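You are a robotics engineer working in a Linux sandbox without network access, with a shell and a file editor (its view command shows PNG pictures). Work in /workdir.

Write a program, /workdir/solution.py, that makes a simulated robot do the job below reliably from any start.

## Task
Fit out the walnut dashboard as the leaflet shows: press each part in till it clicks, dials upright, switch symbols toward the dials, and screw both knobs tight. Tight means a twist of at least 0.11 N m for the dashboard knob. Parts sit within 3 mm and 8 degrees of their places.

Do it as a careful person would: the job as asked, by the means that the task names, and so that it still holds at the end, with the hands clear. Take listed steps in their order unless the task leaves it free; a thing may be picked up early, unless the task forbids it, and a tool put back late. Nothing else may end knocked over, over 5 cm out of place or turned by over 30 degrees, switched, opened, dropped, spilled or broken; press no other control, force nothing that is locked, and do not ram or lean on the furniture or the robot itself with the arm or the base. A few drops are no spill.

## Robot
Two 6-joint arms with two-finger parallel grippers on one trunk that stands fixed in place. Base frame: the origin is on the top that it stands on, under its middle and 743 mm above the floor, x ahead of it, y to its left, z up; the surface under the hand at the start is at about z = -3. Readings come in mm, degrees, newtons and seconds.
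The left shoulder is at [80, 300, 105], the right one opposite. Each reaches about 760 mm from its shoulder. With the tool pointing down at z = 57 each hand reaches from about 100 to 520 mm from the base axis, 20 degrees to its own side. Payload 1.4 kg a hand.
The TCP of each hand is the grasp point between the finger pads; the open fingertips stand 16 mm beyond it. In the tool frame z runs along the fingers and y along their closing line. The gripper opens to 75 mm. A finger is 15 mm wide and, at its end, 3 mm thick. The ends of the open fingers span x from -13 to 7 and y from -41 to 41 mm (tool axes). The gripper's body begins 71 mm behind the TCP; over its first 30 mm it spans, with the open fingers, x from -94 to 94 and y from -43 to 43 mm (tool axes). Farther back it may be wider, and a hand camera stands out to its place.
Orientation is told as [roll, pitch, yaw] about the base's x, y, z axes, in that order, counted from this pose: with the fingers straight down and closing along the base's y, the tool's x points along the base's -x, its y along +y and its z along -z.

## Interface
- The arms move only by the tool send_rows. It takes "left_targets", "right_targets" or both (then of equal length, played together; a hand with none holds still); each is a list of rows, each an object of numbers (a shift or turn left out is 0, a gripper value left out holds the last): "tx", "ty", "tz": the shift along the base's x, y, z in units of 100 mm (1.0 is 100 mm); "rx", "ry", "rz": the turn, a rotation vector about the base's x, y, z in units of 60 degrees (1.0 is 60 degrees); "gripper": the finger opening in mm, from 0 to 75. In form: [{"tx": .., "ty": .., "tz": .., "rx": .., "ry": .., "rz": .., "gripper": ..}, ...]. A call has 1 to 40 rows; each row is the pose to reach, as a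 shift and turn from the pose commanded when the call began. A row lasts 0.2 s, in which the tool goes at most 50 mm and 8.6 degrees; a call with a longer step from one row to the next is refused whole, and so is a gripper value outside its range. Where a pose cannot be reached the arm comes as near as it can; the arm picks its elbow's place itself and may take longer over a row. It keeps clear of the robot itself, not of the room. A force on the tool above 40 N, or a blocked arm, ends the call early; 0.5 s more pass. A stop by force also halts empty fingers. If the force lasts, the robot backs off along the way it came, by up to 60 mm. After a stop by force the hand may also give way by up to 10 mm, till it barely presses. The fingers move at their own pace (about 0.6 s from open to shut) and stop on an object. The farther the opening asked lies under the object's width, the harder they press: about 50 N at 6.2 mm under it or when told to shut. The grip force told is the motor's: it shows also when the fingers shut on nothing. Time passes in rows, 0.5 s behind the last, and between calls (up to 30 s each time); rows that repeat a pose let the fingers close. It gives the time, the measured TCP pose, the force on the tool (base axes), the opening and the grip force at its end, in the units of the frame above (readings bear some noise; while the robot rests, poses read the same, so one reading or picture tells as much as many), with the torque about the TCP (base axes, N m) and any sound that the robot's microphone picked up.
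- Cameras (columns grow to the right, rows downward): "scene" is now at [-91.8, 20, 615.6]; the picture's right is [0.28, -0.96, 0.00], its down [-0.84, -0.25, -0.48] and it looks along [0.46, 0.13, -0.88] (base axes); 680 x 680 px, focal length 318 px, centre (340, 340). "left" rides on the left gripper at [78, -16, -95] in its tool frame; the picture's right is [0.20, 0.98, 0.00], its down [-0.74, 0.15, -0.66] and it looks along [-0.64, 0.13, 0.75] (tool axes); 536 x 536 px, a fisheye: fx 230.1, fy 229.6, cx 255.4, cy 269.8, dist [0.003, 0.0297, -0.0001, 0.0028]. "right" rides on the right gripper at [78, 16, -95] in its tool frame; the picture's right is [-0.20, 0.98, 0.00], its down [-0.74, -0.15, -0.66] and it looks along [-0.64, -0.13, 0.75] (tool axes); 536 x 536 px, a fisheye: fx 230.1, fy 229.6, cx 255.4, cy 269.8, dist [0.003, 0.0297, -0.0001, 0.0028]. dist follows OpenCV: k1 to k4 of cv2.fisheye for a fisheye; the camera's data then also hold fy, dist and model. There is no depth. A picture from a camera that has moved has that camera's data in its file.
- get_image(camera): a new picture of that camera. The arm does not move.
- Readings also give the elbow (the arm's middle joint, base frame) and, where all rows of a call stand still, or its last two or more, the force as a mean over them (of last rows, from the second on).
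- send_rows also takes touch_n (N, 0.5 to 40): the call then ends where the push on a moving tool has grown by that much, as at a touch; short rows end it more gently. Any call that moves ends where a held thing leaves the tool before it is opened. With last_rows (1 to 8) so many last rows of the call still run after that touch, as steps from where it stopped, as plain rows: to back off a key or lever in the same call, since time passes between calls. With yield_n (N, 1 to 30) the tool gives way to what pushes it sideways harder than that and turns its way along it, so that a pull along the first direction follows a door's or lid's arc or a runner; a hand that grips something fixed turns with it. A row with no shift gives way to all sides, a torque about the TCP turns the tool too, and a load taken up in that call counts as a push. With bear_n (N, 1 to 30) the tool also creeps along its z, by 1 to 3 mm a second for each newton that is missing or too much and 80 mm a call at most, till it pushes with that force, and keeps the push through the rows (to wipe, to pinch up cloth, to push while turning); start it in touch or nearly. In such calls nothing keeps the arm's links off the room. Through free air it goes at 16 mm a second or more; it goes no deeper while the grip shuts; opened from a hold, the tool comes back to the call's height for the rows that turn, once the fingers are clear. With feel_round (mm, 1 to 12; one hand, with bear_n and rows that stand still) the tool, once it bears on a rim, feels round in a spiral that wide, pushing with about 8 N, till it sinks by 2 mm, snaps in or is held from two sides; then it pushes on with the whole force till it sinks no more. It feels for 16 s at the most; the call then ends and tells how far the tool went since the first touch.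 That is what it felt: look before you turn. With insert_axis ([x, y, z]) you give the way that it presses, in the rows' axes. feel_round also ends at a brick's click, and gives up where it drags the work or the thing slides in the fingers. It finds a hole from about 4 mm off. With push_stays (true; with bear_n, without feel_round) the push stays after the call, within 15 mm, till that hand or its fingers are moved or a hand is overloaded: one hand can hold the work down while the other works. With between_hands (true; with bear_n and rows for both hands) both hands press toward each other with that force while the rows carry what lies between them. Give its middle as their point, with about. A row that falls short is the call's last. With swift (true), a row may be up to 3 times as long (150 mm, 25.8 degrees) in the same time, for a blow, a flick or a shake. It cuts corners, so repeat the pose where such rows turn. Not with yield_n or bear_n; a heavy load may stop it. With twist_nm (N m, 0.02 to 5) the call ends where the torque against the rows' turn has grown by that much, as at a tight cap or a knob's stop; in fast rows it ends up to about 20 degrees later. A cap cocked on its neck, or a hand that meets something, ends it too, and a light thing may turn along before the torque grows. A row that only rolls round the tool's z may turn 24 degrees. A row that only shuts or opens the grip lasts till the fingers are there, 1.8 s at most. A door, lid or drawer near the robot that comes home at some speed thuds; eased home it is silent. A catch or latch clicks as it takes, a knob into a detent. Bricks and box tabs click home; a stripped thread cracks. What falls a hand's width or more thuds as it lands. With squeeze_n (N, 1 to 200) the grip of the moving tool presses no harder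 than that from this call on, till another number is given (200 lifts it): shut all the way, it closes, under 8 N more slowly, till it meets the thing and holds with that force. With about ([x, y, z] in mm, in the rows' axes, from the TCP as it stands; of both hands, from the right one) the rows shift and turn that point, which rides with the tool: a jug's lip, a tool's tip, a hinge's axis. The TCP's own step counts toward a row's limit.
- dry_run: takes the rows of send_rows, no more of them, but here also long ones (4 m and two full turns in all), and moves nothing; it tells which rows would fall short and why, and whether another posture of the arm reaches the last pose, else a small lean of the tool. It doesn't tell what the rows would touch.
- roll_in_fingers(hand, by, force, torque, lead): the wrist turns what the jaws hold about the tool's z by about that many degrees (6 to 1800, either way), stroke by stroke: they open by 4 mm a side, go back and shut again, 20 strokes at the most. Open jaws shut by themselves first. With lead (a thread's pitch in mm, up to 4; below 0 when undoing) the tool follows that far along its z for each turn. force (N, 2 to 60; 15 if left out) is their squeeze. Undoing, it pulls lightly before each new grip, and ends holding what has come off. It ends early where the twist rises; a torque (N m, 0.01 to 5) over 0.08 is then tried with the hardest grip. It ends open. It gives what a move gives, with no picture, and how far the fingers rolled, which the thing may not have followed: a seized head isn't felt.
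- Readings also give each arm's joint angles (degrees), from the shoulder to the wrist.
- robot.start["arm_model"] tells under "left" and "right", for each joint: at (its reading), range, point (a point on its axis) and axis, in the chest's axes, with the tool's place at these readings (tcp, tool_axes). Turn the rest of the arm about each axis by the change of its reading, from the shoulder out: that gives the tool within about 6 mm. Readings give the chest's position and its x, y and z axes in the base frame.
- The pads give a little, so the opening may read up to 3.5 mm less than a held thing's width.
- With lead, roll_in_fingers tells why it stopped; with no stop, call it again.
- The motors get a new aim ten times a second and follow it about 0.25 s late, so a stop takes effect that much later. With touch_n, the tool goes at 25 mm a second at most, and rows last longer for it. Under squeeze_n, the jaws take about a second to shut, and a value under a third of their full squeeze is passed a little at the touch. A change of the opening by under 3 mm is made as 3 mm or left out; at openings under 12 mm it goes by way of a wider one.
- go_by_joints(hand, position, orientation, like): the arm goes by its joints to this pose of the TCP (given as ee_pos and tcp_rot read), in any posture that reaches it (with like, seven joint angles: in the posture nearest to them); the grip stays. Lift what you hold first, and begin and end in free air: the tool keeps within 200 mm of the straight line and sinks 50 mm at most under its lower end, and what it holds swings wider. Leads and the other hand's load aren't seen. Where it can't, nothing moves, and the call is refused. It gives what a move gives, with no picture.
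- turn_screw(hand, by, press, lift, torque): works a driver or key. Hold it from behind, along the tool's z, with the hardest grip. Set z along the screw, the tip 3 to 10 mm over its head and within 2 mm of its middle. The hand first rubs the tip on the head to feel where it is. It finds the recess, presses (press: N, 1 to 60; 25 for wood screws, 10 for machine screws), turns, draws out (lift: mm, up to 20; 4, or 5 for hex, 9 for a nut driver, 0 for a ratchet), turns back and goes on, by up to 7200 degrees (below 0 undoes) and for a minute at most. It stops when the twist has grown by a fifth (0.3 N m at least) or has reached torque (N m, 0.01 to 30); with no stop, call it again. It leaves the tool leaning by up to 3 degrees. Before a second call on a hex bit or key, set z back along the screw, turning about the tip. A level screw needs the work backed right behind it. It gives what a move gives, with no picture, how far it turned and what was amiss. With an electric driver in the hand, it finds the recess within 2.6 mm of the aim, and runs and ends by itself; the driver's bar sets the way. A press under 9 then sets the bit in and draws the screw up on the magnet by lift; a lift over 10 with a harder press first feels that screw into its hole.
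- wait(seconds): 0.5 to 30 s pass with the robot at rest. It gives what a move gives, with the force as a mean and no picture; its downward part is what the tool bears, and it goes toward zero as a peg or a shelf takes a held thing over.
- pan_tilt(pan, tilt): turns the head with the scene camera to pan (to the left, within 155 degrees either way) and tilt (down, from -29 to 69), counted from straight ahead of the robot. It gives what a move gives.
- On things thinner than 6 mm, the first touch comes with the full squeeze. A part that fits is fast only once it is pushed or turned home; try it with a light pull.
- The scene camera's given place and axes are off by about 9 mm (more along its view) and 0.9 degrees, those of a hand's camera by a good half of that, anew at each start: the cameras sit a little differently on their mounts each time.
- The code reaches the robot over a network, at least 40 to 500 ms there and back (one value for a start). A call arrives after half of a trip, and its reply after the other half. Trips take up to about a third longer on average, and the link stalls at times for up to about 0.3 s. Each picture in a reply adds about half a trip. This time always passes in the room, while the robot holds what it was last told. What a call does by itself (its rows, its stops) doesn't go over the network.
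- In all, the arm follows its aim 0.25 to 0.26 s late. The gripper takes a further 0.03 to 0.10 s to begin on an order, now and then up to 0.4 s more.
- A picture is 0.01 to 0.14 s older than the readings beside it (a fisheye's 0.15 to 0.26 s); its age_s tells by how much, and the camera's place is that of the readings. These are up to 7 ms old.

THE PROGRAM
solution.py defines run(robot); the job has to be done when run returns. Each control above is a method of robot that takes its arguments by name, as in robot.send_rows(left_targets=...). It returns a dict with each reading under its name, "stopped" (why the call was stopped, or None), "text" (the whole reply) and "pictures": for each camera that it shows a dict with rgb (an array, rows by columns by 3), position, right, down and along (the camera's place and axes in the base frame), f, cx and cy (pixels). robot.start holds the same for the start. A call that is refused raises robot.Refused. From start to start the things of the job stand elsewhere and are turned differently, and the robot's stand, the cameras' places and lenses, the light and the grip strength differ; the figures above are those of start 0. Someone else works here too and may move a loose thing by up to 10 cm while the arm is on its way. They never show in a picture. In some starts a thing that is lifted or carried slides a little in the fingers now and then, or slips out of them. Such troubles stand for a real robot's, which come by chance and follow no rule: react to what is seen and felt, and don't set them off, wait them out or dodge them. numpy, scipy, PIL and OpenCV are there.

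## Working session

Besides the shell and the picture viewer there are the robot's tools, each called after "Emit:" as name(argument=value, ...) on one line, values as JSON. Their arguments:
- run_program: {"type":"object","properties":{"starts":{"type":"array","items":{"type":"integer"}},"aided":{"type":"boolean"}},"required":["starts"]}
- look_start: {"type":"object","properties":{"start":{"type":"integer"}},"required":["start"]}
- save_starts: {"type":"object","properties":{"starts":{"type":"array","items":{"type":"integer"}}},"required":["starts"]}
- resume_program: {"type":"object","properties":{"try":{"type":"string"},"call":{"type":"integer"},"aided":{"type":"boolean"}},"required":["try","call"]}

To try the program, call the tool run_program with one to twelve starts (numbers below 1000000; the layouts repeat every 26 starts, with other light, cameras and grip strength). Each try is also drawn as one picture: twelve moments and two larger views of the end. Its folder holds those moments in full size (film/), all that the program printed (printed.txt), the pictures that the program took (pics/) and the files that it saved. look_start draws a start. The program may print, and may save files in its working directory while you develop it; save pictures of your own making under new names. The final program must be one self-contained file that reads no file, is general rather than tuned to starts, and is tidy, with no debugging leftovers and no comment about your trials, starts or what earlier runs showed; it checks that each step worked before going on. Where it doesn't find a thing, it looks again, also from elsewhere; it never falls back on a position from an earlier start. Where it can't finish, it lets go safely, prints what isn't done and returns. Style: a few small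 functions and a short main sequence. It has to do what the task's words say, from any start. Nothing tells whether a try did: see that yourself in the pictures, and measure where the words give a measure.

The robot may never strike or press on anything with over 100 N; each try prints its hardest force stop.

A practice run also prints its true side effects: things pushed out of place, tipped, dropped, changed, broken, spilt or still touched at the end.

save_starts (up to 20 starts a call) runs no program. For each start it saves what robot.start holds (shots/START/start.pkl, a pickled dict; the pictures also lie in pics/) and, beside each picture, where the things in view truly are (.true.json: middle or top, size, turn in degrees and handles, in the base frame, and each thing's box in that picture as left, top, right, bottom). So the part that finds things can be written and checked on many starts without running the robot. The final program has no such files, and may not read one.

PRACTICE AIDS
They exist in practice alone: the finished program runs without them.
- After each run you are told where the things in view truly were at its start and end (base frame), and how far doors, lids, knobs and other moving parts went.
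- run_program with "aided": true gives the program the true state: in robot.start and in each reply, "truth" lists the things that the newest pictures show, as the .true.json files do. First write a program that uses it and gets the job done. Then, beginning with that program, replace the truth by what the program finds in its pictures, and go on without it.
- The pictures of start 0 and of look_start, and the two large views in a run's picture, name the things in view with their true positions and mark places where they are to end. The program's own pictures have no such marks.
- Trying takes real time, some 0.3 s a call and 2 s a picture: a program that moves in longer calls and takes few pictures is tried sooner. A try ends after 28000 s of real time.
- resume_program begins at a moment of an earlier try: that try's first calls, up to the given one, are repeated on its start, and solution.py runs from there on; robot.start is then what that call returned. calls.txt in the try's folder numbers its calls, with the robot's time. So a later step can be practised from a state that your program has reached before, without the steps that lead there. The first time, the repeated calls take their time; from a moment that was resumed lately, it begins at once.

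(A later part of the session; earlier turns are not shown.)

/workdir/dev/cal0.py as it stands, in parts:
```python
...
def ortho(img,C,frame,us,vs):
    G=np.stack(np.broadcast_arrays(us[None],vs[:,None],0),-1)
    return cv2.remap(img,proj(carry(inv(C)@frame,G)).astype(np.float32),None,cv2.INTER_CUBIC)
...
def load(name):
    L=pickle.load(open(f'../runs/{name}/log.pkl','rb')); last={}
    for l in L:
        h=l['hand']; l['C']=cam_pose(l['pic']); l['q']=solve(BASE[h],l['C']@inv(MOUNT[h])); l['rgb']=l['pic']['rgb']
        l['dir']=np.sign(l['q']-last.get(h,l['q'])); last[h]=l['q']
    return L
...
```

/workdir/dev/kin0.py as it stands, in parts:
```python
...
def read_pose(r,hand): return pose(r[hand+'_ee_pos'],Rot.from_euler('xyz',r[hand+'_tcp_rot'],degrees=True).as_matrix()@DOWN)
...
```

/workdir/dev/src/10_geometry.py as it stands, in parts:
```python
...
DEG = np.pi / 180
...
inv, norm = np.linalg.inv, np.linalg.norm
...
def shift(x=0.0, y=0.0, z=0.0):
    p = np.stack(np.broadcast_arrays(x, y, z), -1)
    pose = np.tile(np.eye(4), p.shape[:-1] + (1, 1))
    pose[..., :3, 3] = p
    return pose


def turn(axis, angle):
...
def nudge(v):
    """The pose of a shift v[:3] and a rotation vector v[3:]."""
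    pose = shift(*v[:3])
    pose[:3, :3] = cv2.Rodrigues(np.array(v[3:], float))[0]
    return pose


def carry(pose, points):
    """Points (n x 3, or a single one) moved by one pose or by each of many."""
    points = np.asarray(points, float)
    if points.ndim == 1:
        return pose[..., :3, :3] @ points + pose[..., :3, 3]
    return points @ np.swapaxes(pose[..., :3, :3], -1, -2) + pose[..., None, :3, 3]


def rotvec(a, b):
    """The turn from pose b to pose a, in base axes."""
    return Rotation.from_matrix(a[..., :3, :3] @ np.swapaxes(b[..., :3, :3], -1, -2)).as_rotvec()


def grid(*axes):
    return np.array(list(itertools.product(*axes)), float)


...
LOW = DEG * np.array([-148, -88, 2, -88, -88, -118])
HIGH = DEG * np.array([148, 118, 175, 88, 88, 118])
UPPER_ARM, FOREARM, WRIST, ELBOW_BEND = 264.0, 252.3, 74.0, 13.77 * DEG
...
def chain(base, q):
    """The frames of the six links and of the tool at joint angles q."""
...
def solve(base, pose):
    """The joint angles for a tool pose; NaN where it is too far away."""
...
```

View /workdir/v/a.png

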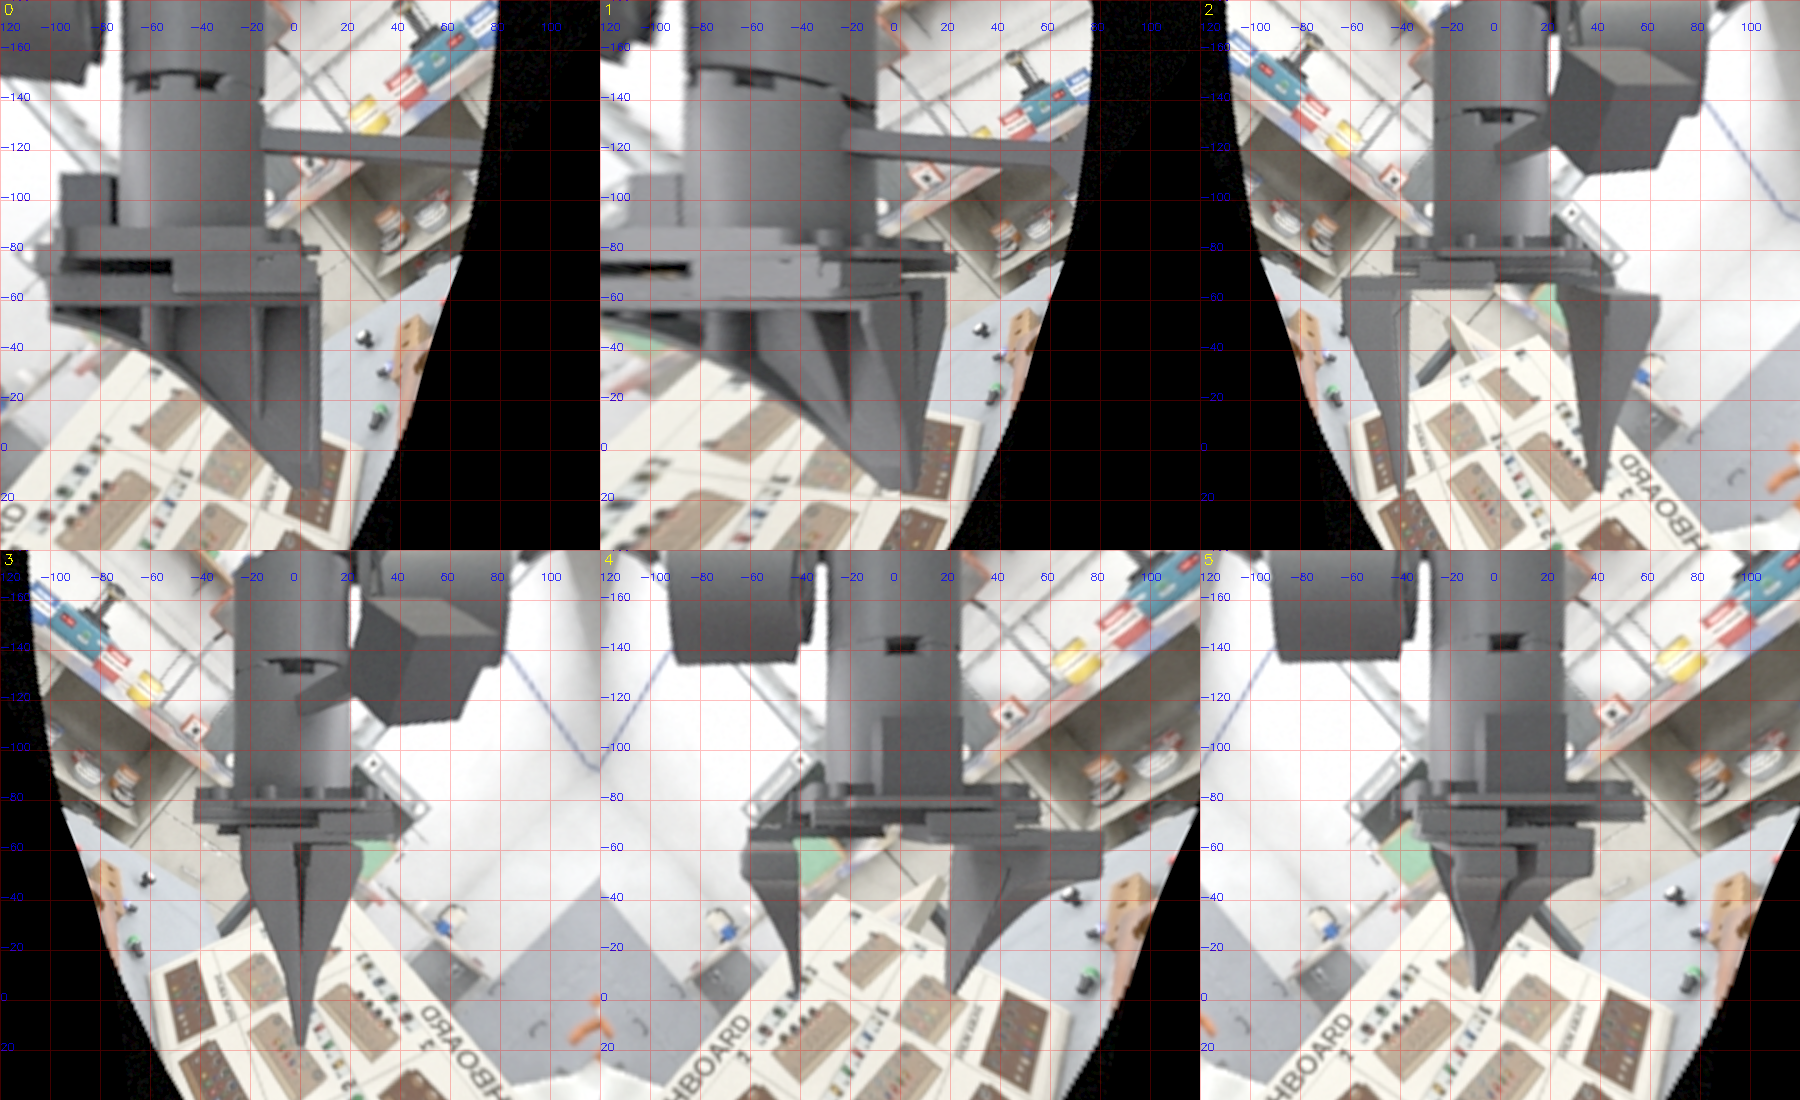

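```bash
cd /workdir/dev; cat > src/20_shapes.py <<'E'
# ---------------------------------------------------------------- the gripper

DOWN = turn(Y, np.pi)
OPEN = 75.0
# A finger's cross-sections in the tool frame: z, x of its back edge, thickness.
FINGER = np.array([(16, -2, 2), (0, -14, 5.5), (-20, -32, 10.5), (-38, -58, 17), (-58, -90, 24)])
FINGER_FRONT = 7.5
# Balls that fill a finger (x, y from its pad, z, radius) and the rest of the hand (x, y, z, radius).
FINGER_BALLS = np.array([(5.5, 1.5, 14, 2), (-1, 1.5, 14, 2), (4.5, 2.5, 6, 3), (-7, 2.5, 5, 3), (3, 4, -5, 4.5),
                         (-15, 4, -7, 4.5), (1, 6, -20, 7), (-28, 6, -22, 6), (-2, 9, -38, 10), (-46, 8, -39, 9),
                         (-4, 13, -57, 14), (-34, 13, -57, 14), (-64, 12, -54, 12), (-82, 7, -59, 10),
                         (-82, 18, -59, 10)])
HAND_BALLS = np.array([(x, y, -77, 14) for x in (-84, -44, -4) for y in (-31, 0, 31)]
                      + [(-44, 0, z, 32) for z in (-105, -140, -175)]
                      + [(-82, 0, -98, 18), (10, 5, -122, 10), (45, 10, -119, 10)])


def hand_balls(width, side):
    """Balls (x, y, z, radius) that fill the hand and its camera, in the tool frame."""
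    finger = FINGER_BALLS + [0, width / 2, 0, 0]
    return np.vstack([finger, finger * [1, -1, 1, 1], HAND_BALLS * [1, -side, 1, 1], [(89, -19 * side, -108, 25)]])


def finger_outline(sign, width, sections=len(FINGER)):
    """A finger's rim as the hand's camera sees it: up the outer edge, back along the pad."""
    z, back, thickness = FINGER[:sections].T
    outer = np.c_[0 * z + FINGER_FRONT, sign * (width / 2 + thickness), z]
    inner = np.c_[back, 0 * z + sign * width / 2, z]
    return np.vstack([outer[::-1], [(FINGER_FRONT, sign * width / 2, z[0])], inner])


# ---------------------------------------------------------------- the dashboard

# The panel's frame: on its top, x to the right along the rows, y toward the dials.
PANEL_HALF, PANEL_HEIGHT = (235, 95), 72.0
LABELS = np.array([(x, 17, 0) for x in (-114, -38, 38, 114)] + [(x, -21, 0) for x in (-50, 0, 50)]
                  + [(x, -78, 0) for x in (-100, -50, 0, 50, 100)] + [(x, -68, 0) for x in (-200, -148, 190)], float)
LABEL_SIZE = np.array([30, 7.5])
LEAFLET_HALF, LEAFLET_LENGTH, LEAFLET_LEAN = 210, 297, 30 * DEG


class Box:
    """An obstacle: a box about the origin of its pose, its upright edges rounded."""

    def __init__(self, pose, half, rounding=0.0):
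        self.pose, self.half, self.rounding = pose, np.array(half, float), rounding

    def distance(self, points):
        p = abs(carry(inv(self.pose), points)) - self.half
        x, y, z = p[..., 0] + self.rounding, p[..., 1] + self.rounding, p[..., 2]
        side = np.hypot(np.maximum(x, 0), np.maximum(y, 0)) + np.minimum(np.maximum(x, y), 0) - self.rounding
        return np.hypot(np.maximum(side, 0), np.maximum(z, 0)) + np.minimum(np.maximum(side, z), 0)

    def blocks(self, eye, points):
        """Whether the box lies between the eye and each point."""
        a, b = carry(inv(self.pose), eye), carry(inv(self.pose), points)
        near, far = np.sort([(sign * self.half - a) / (b - a + 1e-9) for sign in (-1, 1)], 0)
        return np.maximum(near.max(-1), 0) < np.minimum(far.min(-1), 1)


def clearance(centres, radii, boxes):
    """The least gap between any ball and any box, for each set of balls (up to 60 mm)."""
    gap = np.full(centres.shape[:-1], 60.0)
    for box in boxes:
        extent = abs(box.pose[:3, :3]) @ box.half + 60 + radii.max()
        near = ((abs(centres[..., 0] - box.pose[0, 3]) < extent[0]) & (abs(centres[..., 1] - box.pose[1, 3]) < extent[1])
                & (abs(centres[..., 2] - box.pose[2, 3]) < extent[2]))
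        gap[near] = np.minimum(gap[near], box.distance(centres[near]) - np.broadcast_to(radii, gap.shape)[near])
    return gap.min(-1)


E
cat > src/30_arm.py <<'E'
# ---------------------------------------------------------------- an arm

# The spread of what calibration finds: joint zeros, camera shift and turn, base shift and lean.
ERROR_SPREAD = np.r_[DEG * np.array([1, 0.7, 0.7, 2, 2, 2]), [6] * 3, [0.5 * DEG] * 3, [8, 8, 4], [1.2 * DEG] * 2]
SAG = DEG * np.array([0, 1.7, 0.3, 2.1, 2.6, 0]) / 1000  # per mm of the hand's lever
WRIST_PLAY, BASE_PLAY = DEG * np.array([0, 0, 0, 0.1, 0.14, 0]), 0.11 * DEG


class Setback(Exception):
    """A step did not work; the part has to be looked for and tried again."""


class Arm:
    def __init__(self, robot, name):
        self.robot, self.name = robot, name
        model, picture = robot.start["arm_model"][name], robot.start["pictures"][name]
        self.base = shift(*model["point"][0][:2], round(robot.start["chest position"][2]) + model["point"][1][2])
        self.side = np.sign(self.base[1, 3])
        self.errors = np.zeros(len(ERROR_SPREAD))
        self.load = np.zeros((0, 4))
        self.sounds, self.q = [], None
        self.note(robot.start)
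        self.aim = self.read_pose
        self.lens = Lens(picture)
        self.mount = inv(self.read_pose) @ camera_pose(picture)
        self.rest = DEG * np.array([25 * self.side, -35, 110, 60, 0, 0])

    def note(self, reply):
        self.reply = reply
        self.read_pose = shift(*reply[self.name + "_ee_pos"]) @ DOWN
        self.read_pose[:3, :3] = Rotation.from_euler("xyz", reply[self.name + "_tcp_rot"], True).apply(DOWN[:3, :3]).T
        self.width = reply[self.name + "_width"]
        self.force = np.array(reply[self.name + "_wrist_force"])
        self.follow(self.read_pose)

    def follow(self, read_pose):
        """Take the joint angles from a reading; the first link trails its motor by the gear's play."""
        q = solve(self.base, read_pose)
        if self.q is not None:
            q[0] = np.clip(self.q[0], q[0] - BASE_PLAY, q[0] + BASE_PLAY)
        if np.isfinite(q).all():
            self.q = q

    # The calibrated model.

    def sag(self, q):
        links = chain(self.base, q)
        weight = carry(links[5], [5, 0, 70])
        lever = np.stack([np.cross(weight - link[..., :3, 3], link[..., :3, axis])[..., 2]
                          for link, axis in zip(links, (Z, Y, Y, Y, X, Z))], -1)
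        return SAG * lever + WRIST_PLAY * np.tanh(lever / 8)

    def true_base(self):
        return self.base @ nudge(np.r_[self.errors[12:], 0])

    def true_mount(self):
        return shift(*self.errors[6:9]) @ self.mount @ nudge(np.r_[0, 0, 0, self.errors[9:12]])

    def links(self, q):
        return chain(self.true_base(), q + self.errors[:6] + self.sag(q))

    def tool(self):
        return self.links(self.q)[-1]

    def joints(self, pose, spare=2 * DEG):
        """The angles to command for a true tool pose; NaN where the arm cannot take it."""
        q = solve(np.eye(4), inv(self.true_base()) @ pose) - self.errors[:6]
        q = q - self.sag(q)
        fits = ((q > LOW + spare) & (q < HIGH - spare)).all(-1) & (q[..., 2] > ELBOW_BEND + 10 * DEG + spare)
        return np.where(fits[..., None], q, np.nan)

    def balls(self, q, width=None):
        """Centres and radii of balls that fill the hand, its load and the arm from the elbow on."""
        links = chain(self.true_base(), q + self.errors[:6])
        sets = [(links[6], np.vstack([hand_balls(self.width if width is None else width, self.side), self.load])),
                (links[3], np.array([(-70, 0, WRIST, 42), (0, 0, 0, 45), (-45, 0, 25, 35)])),
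                (links[2], np.array([(-25, 0, z, 48) for z in (0, 65, 130, 190)]))]
        return np.concatenate([carry(link, b[:, :3]) for link, b in sets], -2), np.concatenate([b[:, 3] for _, b in sets])

    def self_gap(self, q):
        """The gap between the hand and the arm's own upper link."""
        links, hand = chain(self.base, q), hand_balls(OPEN, self.side)
        upper = Box(shift(z=UPPER_ARM / 2), (40, 45, UPPER_ARM / 2 + 30), 30)
        return (upper.distance(carry(inv(links[1]) @ links[6], hand[:, :3])) - hand[:, 3]).min(-1)

    # Moves.

    def call(self, control, **arguments):
        try:
            reply = getattr(self.robot, control)(**arguments)
        except self.robot.Refused as refusal:
            raise Setback(f"{control} was refused: {refusal}") from refusal
        self.note(reply)
        self.sounds += [line for line in reply["text"].splitlines() if "click" in line]
        return reply

    def send(self, poses, gripper=None, **options):
        """Command poses as rows. False if the call ended early."""
        for first in range(0, len(poses), 40):
            batch = np.array(poses[first:first + 40])
            steps = np.c_[(batch - self.aim)[:, :3, 3] / 100, rotvec(batch, self.aim) / (60 * DEG)]
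            rows = [dict(zip(("tx", "ty", "tz", "rx", "ry", "rz"), step)) for step in steps.tolist()]
            if gripper is not None:
                rows[0]["gripper"] = float(np.clip(gripper, 0, OPEN))
            reply = self.call("send_rows", **{self.name + "_targets": rows}, **options)
            if reply["stopped"] or "out of reach" in reply["text"]:
                self.aim = self.read_pose
                return False
            self.aim = batch[-1]
        return True

    def resync(self):
        """In free air, make the commanded pose known again."""
        self.aim = self.read_pose
        self.call("go_by_joints", hand=self.name, position=self.reply[self.name + "_ee_pos"],
                  orientation=self.reply[self.name + "_tcp_rot"])

    def sweep(self, stations, gripper=None, pace=1.0):
        """Go through joint stations, easing in and out."""
        stations = np.vstack([self.q, *stations])
        q = np.concatenate([np.linspace(a, b, 200) for a, b in zip(stations, stations[1:])])
        poses = chain(self.base, q)[-1]
        effort = np.r_[0, np.cumsum(np.maximum(norm(np.diff(poses[:, :3, 3], axis=0), axis=1) / 42,
                                               norm(rotvec(poses[1:], poses[:-1]), axis=1) / (7.2 * DEG)))] / pace
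        count = int(effort[-1]) + 3
        speed = np.minimum(np.minimum(np.arange(count) + 1, count - np.arange(count)), 3)
        marks = np.cumsum(speed) / speed.sum() * effort[-1]
        rows = chain(self.base, np.stack([np.interp(marks, effort, column) for column in q.T], -1))[-1]
        if not self.send(rows, gripper):
            raise Setback("the arm was stopped on its way")

    def line(self, pose, step=12.0, gripper=None, **options):
        """Move the true tool straight to a pose, as far as the arm can follow."""
        start = self.tool()
        move, spin = (pose - start)[:3, 3], start[:3, :3].T @ rotvec(pose, start)
        count = int(max(norm(move) / step, norm(spin) / (5 * DEG))) + 1
        q = self.joints(np.array([shift(*move * t) @ start @ nudge(np.r_[0, 0, 0, spin * t])
                                  for t in np.arange(1, count + 1) / count]), 0)
        return self.send(chain(self.base, q[np.isfinite(q[:, 0])])[-1], gripper, **options)

    def settle(self, pose, point=(0, 0, 10), within=0.7, tries=6):
        """Work off the joints' friction till a point of the tool is where the pose puts it."""
        wanted = self.joints(pose, 0)
        for attempt in range(tries + 1):
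            miss = carry(pose, point) - carry(self.tool(), point)
            if norm(miss) < within or attempt == tries or norm(miss) > 15:
                return norm(miss)
            aim = shift(*miss * 0.9) @ self.aim
            q = solve(self.base, self.aim) + 0.8 * (wanted - self.q)
            if attempt == 0 and np.isfinite(q).all():
                aim = chain(self.base, np.clip(q, LOW, HIGH))[-1]
            self.send([aim])

    def grip(self, opening, **options):
        self.send([self.aim], opening, **options)


E
cat > src/40_view.py <<'E'
# ---------------------------------------------------------------- pictures

def camera_pose(picture):
    pose = shift(*picture["position"])
    pose[:3, :3] = Rotation.from_matrix(np.c_[picture["right"], picture["down"], picture["along"]]).as_matrix()
    return pose


def sample(image, pixels, how=cv2.INTER_LINEAR):
    """The image's values at an array of (column, row) places."""
    flat = np.asarray(pixels, np.float32).reshape(-1, 2)
    table = np.pad(flat, ((0, 1024 - len(flat) % 1024), (0, 0))).reshape(-1, 1024, 2)
    values = cv2.remap(image, table, None, how).reshape((-1,) + image.shape[2:])
    return values[:len(flat)].reshape(np.shape(pixels)[:-1] + image.shape[2:])


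def plane(xs, ys):
    return np.stack(np.broadcast_arrays(xs[None], ys[:, None], 0.0), -1)


def peak(values):
    """The place (between samples) and the height of the maximum along the last axis."""
    i = np.argmax(values[..., 1:-1], -1) + 1
    a, b, c = (np.take_along_axis(values, i[..., None] + k, -1)[..., 0] for k in (-1, 0, 1))
    return i + np.clip(0.5 * (a - c) / np.minimum(a - 2 * b + c, -1e-9), -1, 1), b


class Lens:
    def __init__(self, picture):
        self.focal = np.array([picture["f"], picture["fy"]])
        self.centre = np.array([picture["cx"], picture["cy"]])
        self.bend = np.r_[picture["dist"][::-1], 1]

    def project(self, points):
        off = np.hypot(points[..., 0], points[..., 1]) + 1e-9
        angle = np.arctan2(off, points[..., 2])
        scale = angle * np.polyval(self.bend, angle ** 2) / off
        return points[..., :2] * scale[..., None] * self.focal + self.centre


def open_field(arm, width, shape):
    """The pixels of a hand's camera that its own gripper leaves free."""
    def pixels(points):
        return arm.lens.project(carry(inv(arm.true_mount()), points)).round().astype(np.int32)

    free = cv2.circle(np.zeros(shape, np.uint8), arm.lens.centre.round().astype(int).tolist(), 268, 1, -1)
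    for sign in (-1, 1):
        root = [(-90, sign * width / 2, -75), (FINGER_FRONT, sign * (width / 2 + 24), -75)]
        cv2.fillPoly(free, [pixels(np.vstack([finger_outline(sign, width), root]))], 0)
    free[pixels([(-90, 0, -62), (7, 0, -62)])[:, 1].min():] = 0
    return cv2.erode(free, np.ones((7, 7), np.uint8), borderValue=0)


class View:
    """A picture from a hand's camera, with the joint angles at which it was taken."""

    def __init__(self, arm, rgb):
        self.arm, self.rgb, self.q, self.width = arm, rgb, arm.q, arm.width
        self.place()

    def place(self):
        self.tool = self.arm.links(self.q)[-1]
        self.camera = self.tool @ self.arm.true_mount()
        self.field = open_field(self.arm, self.width, self.rgb.shape[:2])

    def project(self, points):
        return self.arm.lens.project(carry(inv(self.camera), points))

    def shows(self, points, boxes=()):
        seen = sample(self.field, self.project(points), cv2.INTER_NEAREST) > 0
        for box in boxes:
            seen &= ~box.blocks(self.camera[:3, 3], points)
        return seen


# ---------------------------------------------------------------- calibration marks

def find_labels(view, panel, half):
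    """Where the view shows grey name plates on the wood, in the panel's frame."""
    redness = view.rgb[..., 0].astype(np.float32) - view.rgb[..., 2]

    def look(image, points):
        return sample(image, view.project(carry(panel, points)), cv2.INTER_CUBIC)

    area = plane(np.arange(-half[0], half[0]), np.arange(-half[1], half[1]))
    plate = np.pad(np.zeros((7, 29), np.float32), ((3, 3), (6, 6)), constant_values=1)
    likeness = cv2.matchTemplate(look(redness, area), plate, cv2.TM_CCOEFF_NORMED)
    found = []
    for row, column in np.argwhere((likeness > 0.65) & (likeness == ndimage.maximum_filter(likeness, (11, 31)))):
        centre = area[row + 6, column + 20]
        patch = look(redness, centre + plane(np.arange(-80, 81) / 4, np.arange(-30, 31) / 4))
        ends = []
        for profile in (patch[22:39].mean(0), patch[:, 36:125].mean(1)):
            slope, middle = ndimage.gaussian_filter1d(profile, 3, order=1), len(profile) // 2
            ends.append([peak(-slope[middle::-1]), peak(slope[middle:])])
        reach, contrast = np.moveaxis(ends, -1, 0)
        rim = centre + grid([-17.5, 0, 17.5], [-5.5, 5.5], [0])
        if ((abs(reach.sum(1) / 4 / LABEL_SIZE - 1) < [0.2, 0.35]).all() and contrast.min() > 0.6
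                and look(view.rgb, rim).max() < 240 and look(redness, rim).min() > 12):
            found.append(centre + np.r_[(reach[:, 1] - reach[:, 0]) / 8, 0])
    return np.reshape(found, (-1, 3))


def name_labels(points):
    """For found plates, the index of each in LABELS (or -1), from their pattern alone."""
    seen, known = points @ [1, 1j, 0], LABELS @ [1, 1j, 0]
    i, j, k, m = np.indices((len(seen), len(seen), len(known), len(known))).reshape(4, -1)
    scale = (known[k] - known[m]) / (seen[i] - seen[j] + 1e-9)
    keep = (abs(scale - 1) < 0.3) & (k < m)
    if keep.any():
        misses = abs((scale[keep, None] * (seen - seen[i[keep], None]) + known[k[keep], None])[..., None] - known)
        best = misses[np.maximum(0, 1 - (misses.min(2) / 8) ** 2).sum(1).argmax()]
        if (best.min(1) < 8).sum() >= 8:
            return np.where(best.min(1) < 8, best.argmin(1), -1)
    return np.full(len(seen), -1)


def find_fingertips(arm, views):
    """The open fingers' tips (tool frame) and their pixels; all else blurs in the mean picture."""
    grey = np.mean([view.rgb[..., 0] for view in views], 0).astype(np.float32)
    steps = np.arange(-20, 20.1, 0.25)
    offsets, tips, pixels = grid(steps, steps), [], []
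    for sign in (-1, 1):
        rim = finger_outline(sign, OPEN, 3)
        corners = arm.lens.project(carry(inv(arm.true_mount()), rim))
        score = 0
        for a, b in zip(corners, corners[1:]):
            outward = sign * (b - a)[::-1] * [-1, 1] / norm(b - a)
            places = np.linspace(a, b, int(norm(b - a) / 2) + 3)[1:-1] + offsets[:, None]
            score += np.tanh((sample(grey, places + outward) - sample(grey, places - outward)) / 60).sum(1)
        tips.append(rim[3])
        pixels.append(corners[3] + offsets[np.argmax(score)])
    return np.array(tips), np.array(pixels)


E
cat > src/60_cell.py <<'E'
# ---------------------------------------------------------------- the workplace

class Cell:
    """The two arms and what is known of the things around them."""

    def __init__(self, robot):
        self.robot = robot
        self.arms = [Arm(robot, "left"), Arm(robot, "right")]
        self.random = np.random.default_rng(0)
        self.panel = shift(320, 0, PANEL_HEIGHT - 4) @ turn(Z, -90 * DEG)  # where the search for it begins
        self.leaflet = None
        self.sightings = {arm: [] for arm in self.arms}
        self.fingertips = {}
        self.parts, self.clutter = [], []

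    @property
    def table(self):
        return self.panel[2, 3] - PANEL_HEIGHT

    def screens(self):
        """The big things, which hide what is behind them; wide bounds till they are found."""
        if self.leaflet is None:
            return [Box(shift(320, 0, 40), (140, 480, 55)), Box(shift(700, 0, 140), (190, 480, 140))]
        sheet = self.leaflet @ turn(X, -LEAFLET_LEAN) @ shift(0, 4, LEAFLET_LENGTH / 2)
        return [Box(self.panel @ shift(z=-PANEL_HEIGHT / 2), (*PANEL_HALF, PANEL_HEIGHT / 2 - 0.5)),
                Box(self.panel @ shift(z=6 - PANEL_HEIGHT), (PANEL_HALF[0] + 12, PANEL_HALF[1] + 3, 6)),
                Box(sheet, (LEAFLET_HALF, 4, LEAFLET_LENGTH / 2))]

    def obstacles(self, arm, without=None):
        """All that the arm has to keep clear of, but the table."""
        boxes = self.screens() + self.clutter + [part.box() for part in self.parts if part is not without]
        boxes += [Box(shift(-140, 0, 400), (130, 70, 400), 60)]  # the head's post
        for each in self.arms:
            boxes += [Box(each.base @ shift(z=-30), (62, 62, 75), 55), Box(each.base @ shift(z=-100), (45, 105, 15))]
            if each is not arm:
                boxes += [Box(shift(*c), [r + 15] * 3, r) for c, r in zip(*each.balls(each.q)) if r > 13]
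        if self.leaflet is not None:
            boxes += [Box(self.leaflet @ shift(0, 130, 50), (LEAFLET_HALF, 70, 50))]
            boxes += [Box(self.panel @ shift(*stud, 8), (9, 9, 8), 9) for stud in STUDS]
        return boxes

    def gap(self, arm, q, boxes, width=None):
        centres, radii = arm.balls(q, width)
        above = (centres[..., 2] - radii).min(-1) - self.table - (0 if self.parts else 45)
        return np.minimum(np.minimum(clearance(centres, radii, boxes), above), arm.self_gap(q))

    def route(self, arm, goal, width):
        """Joint stations of a short clear way to the goal, or None."""
        boxes = self.obstacles(arm)
        ends = np.array([arm.q, goal])
        end_gaps, end_places = self.gap(arm, ends, boxes, width), arm.balls(ends, width)[0]

        def clear(a, b):
            q = np.linspace(a, b, int(abs(b - a).max() / (2 * DEG)) + 3)
            away = norm(arm.balls(q, width)[0][:, None] - end_places, axis=-1).max(-1)
            return (self.gap(arm, q, boxes, width) > np.minimum(20, (end_gaps - 2 + away / 10).min(1))).all()

        if clear(*ends):
            return [goal]
        for spread in np.repeat(np.linspace(0.05, 0.9, 15), 12):
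            lift = spread * np.array([0, -0.6, -0.3, 0.3, 0, 0])
            vias = ends + lift + self.random.normal(0, spread * np.array([0.2, 0.4, 0.4, 0.5, 0.5, 0.5]), (2, 6))
            vias = np.clip(vias, np.maximum(LOW + 4 * DEG, [-9, -9, ELBOW_BEND + 14 * DEG, -9, -9, -9]), HIGH - 4 * DEG)
            if clear(ends[0], vias[0]) and clear(vias[1], goal) and clear(*vias):
                return [*vias, goal]
        return None

    def travel(self, arm, goal, gripper=None):
        """Take the arm to joint angles by a clear way, the other arm out of it."""
        for other in self.arms:
            if other is not arm and goal is not arm.rest and abs(other.q - other.rest).max() > 5 * DEG:
                self.travel(other, other.rest)
        stations = self.route(arm, goal, max(arm.width, gripper or 0))
        if stations is None:
            raise Setback("no clear way")
        arm.sweep(stations, gripper)

    def snap(self, arm):
        picture = self.robot.get_image(camera=arm.name)["pictures"][arm.name]
        arm.follow(camera_pose(picture) @ inv(arm.mount))
        return View(arm, picture["rgb"])

    def viewpoints(self, arm, target, distances, count=6000):
        """Clear postures that show the target, with the camera's offset from it in each."""
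        q = self.random.uniform(LOW, HIGH, (count, 6))
        q[:, 0] = np.arctan2(*(target - arm.base[:3, 3])[1::-1]) + self.random.uniform(-0.6, 0.6, count)
        q[:, 1:4] = self.random.uniform(110 * DEG, 215 * DEG, (count, 1)) / 3
        cameras = chain(arm.base, q)[-1] @ arm.true_mount()
        sight = self.random.uniform([-0.4, -0.65, 1], [0.4, -0.25, 1], (count, 3))
        sight *= (self.random.uniform(*distances, count) / norm(sight, axis=1))[:, None]
        offsets = -np.einsum("nij,nj->ni", cameras[:, :3, :3], sight)
        cameras[:, :3, 3] = target + offsets
        q = arm.joints(cameras @ inv(arm.true_mount()), 4 * DEG)
        keep = np.isfinite(q[:, 0]) & (offsets[:, 2] > 0.4 * norm(offsets, axis=1))
        for box in self.screens() if self.leaflet is not None else []:
            keep &= ~box.blocks(target + [0, 0, 2], target + offsets)
        keep[keep] = self.gap(arm, q[keep], self.obstacles(arm), OPEN) > 20
        return q[keep], offsets[keep]

    def look_from(self, arm, postures, costs):
        """A picture from the cheapest of the postures that can be got to."""
        for i in np.argsort(costs)[:3]:
            try:
                self.travel(arm, postures[i], OPEN)
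            except Setback:
                continue
            arm.call("wait", seconds=0.5)
            return self.snap(arm)
        return None

    def look_at(self, target, distances):
        """A picture of a place from above, by the arm that has the better view of it."""
        options = []
        for arm in self.arms:
            q, offsets = self.viewpoints(arm, target, distances)
            if len(q):
                far = norm(offsets, axis=1)
                costs = far / distances[0] - 3 * offsets[:, 2] / far + 0.15 * abs(q - arm.q).max(1)
                options.append((arm, q, costs + norm(target - arm.base[:3, 3]) / 500))
        return self.look_from(*min(options, key=lambda option: option[2].min())) if options else None


# ---------------------------------------------------------------- calibration

def sight_labels(cell, view, known):
    """Record the name plates in a view. known: the panel's place is good to some millimetres."""
    points = find_labels(view, cell.panel, (260, 120) if known else (520, 220))
    misses = norm(points[:, None] - LABELS, axis=-1)
    names = np.where(misses.min(1) < 8, misses.argmin(1), -1) if known else name_labels(points)
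    points, names = points[names >= 0], names[names >= 0]
    if len(names):
        pixels = view.project(carry(cell.panel, points))
        cell.sightings[view.arm].append((view.q + view.arm.sag(view.q), LABELS[names], pixels))
    return len(names)


def adjust(cell):
    """Fit the panel's pose and both arms' errors to all plates and fingertips seen so far."""
    def misfit(values):
        cell.panel = shift(*values[:3]) @ turn(Z, values[3] * DEG)
        misses = [0.5 * values[4:], [(values[2] - PANEL_HEIGHT + 4) / 10]]
        for arm, errors in zip(cell.arms, values[4:].reshape(2, -1)):
            arm.errors = errors * ERROR_SPREAD
            if cell.sightings[arm]:
                q, plates, pixels = zip(*cell.sightings[arm])
                panels = inv(chain(arm.true_base(), np.array(q))[-1] @ arm.true_mount()) @ cell.panel
                misses.append(arm.lens.project(np.vstack(list(map(carry, panels, plates)))) - np.vstack(pixels))
            if arm in cell.fingertips:
                tips, pixels = cell.fingertips[arm]
                misses.append((arm.lens.project(carry(inv(arm.true_mount()), tips)) - pixels) * FINGERTIP_WEIGHT)
        return np.concatenate([np.ravel(miss) for miss in misses])

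    start = np.r_[cell.panel[:3, 3], np.arctan2(*cell.panel[1::-1, 0]) / DEG,
                  np.ravel([arm.errors / ERROR_SPREAD for arm in cell.arms])]
    return misfit(optimize.least_squares(misfit, start, loss="soft_l1", max_nfev=60).x)


def calibrate(cell, arm, count=14):
    """Look at the panel from unlike postures and learn the arm's errors from it."""
    views = []
    while len(cell.sightings[arm]) < count:
        if len(views) > 3 * count:
            raise Setback("the dashboard was not found")
        done = len(cell.sightings[arm])
        nearest = np.clip(carry(inv(cell.panel), arm.base[:3, 3])[0], -60, 60)
        target = carry(cell.panel, [nearest + cell.random.uniform(-60, 60), -25, 0])
        q, offsets = cell.viewpoints(arm, target, (200, 260) if done < 2 else (125, 220))
        steep = offsets[:, 2] / norm(offsets, axis=1)
        novelty = np.min([norm((q - view.q) * [2, 2, 2, 1.5, 1.5, 0.7], axis=1) for view in views] or [0 * steep], 0)
        view = cell.look_from(arm, q, 0.15 * abs(q - arm.q).max(1) - novelty - (30 if done < 2 else 2) * steep)
        views.append(view or cell.snap(arm))
        if view and sight_labels(cell, view, done >= 4):
            adjust(cell)
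    for _ in range(2):
        cell.fingertips[arm] = find_fingertips(arm, views)
        adjust(cell)
    return views


E
sed -i 's/^LABEL_SIZE.*/&\nSTUDS = [(-200, -44), (-148, -44)]/' src/20_shapes.py
sed -i 's/^WRIST_PLAY.*/&\nFINGERTIP_WEIGHT = np.array([0.3, 0.1])/' src/30_arm.py
cat > leaf.py <<'E'
from cal0 import *
o=[]
for st,P in (('start5',shift(320.9,-60.5,70)@turn(Z,-93.62*DEG)),('start11',shift(310.5,-207.3,71)@turn(Z,-89*DEG))):
    C,B,Pt=pickle.load(open(f'ba_005_{st}.pkl','rb')); Ct=pickle.load(open('truecam.pkl','rb'))['005_'+st]; L=load('005_'+st)
    s=norm(Ct[0,:3,3]-Ct[60,:3,3])/norm(C[0,:3,3]-C[60,:3,3]); W=carry(inv(P)@Ct[0],carry(inv(C[0]),Pt)*s)+[0,0,72]
    m=(W[:,1]>200)&(W[:,2]>8)&(W[:,2]<260)&(abs(W[:,0])<200); print(m.sum())
    f=optimize.least_squares(lambda x:W[m,1]-x[0]-x[1]*W[m,0]-x[2]*W[m,2],[220,0,.5],loss='cauchy').x; print(f,np.degrees(np.arctan(f[1:])))
    F=P@shift(0,f[0],-72)@turn(Z,np.arctan(f[1]))@turn(X,90*DEG-np.arctan(f[2]))
    o.append(np.median([ortho(L[i]['rgb'],Ct[i],F,np.arange(-300,300.),np.arange(350,-50.,-1)) for i in range(100) if abs(L[i]['q'][5])>1.5],0))
    o.append(np.median([ortho(L[i]['rgb'],Ct[i],shift(z=P[2,3]-72)@turn(Z,-90*DEG),np.arange(-500,500.),np.arange(250,-150.,-1)) for i in range(100) if abs(L[i]['q'][5])>1.8 and L[i]['Ct' if 0 else 'C'][0,2]<-.1],0))
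sheet(o,2)
E
python3 leaf.py
```

```text
376
[205.69  -0.     0.58] [-0.01 30.2 ]
419
[200.16  -0.01   0.58] [-0.71 30.22]
```

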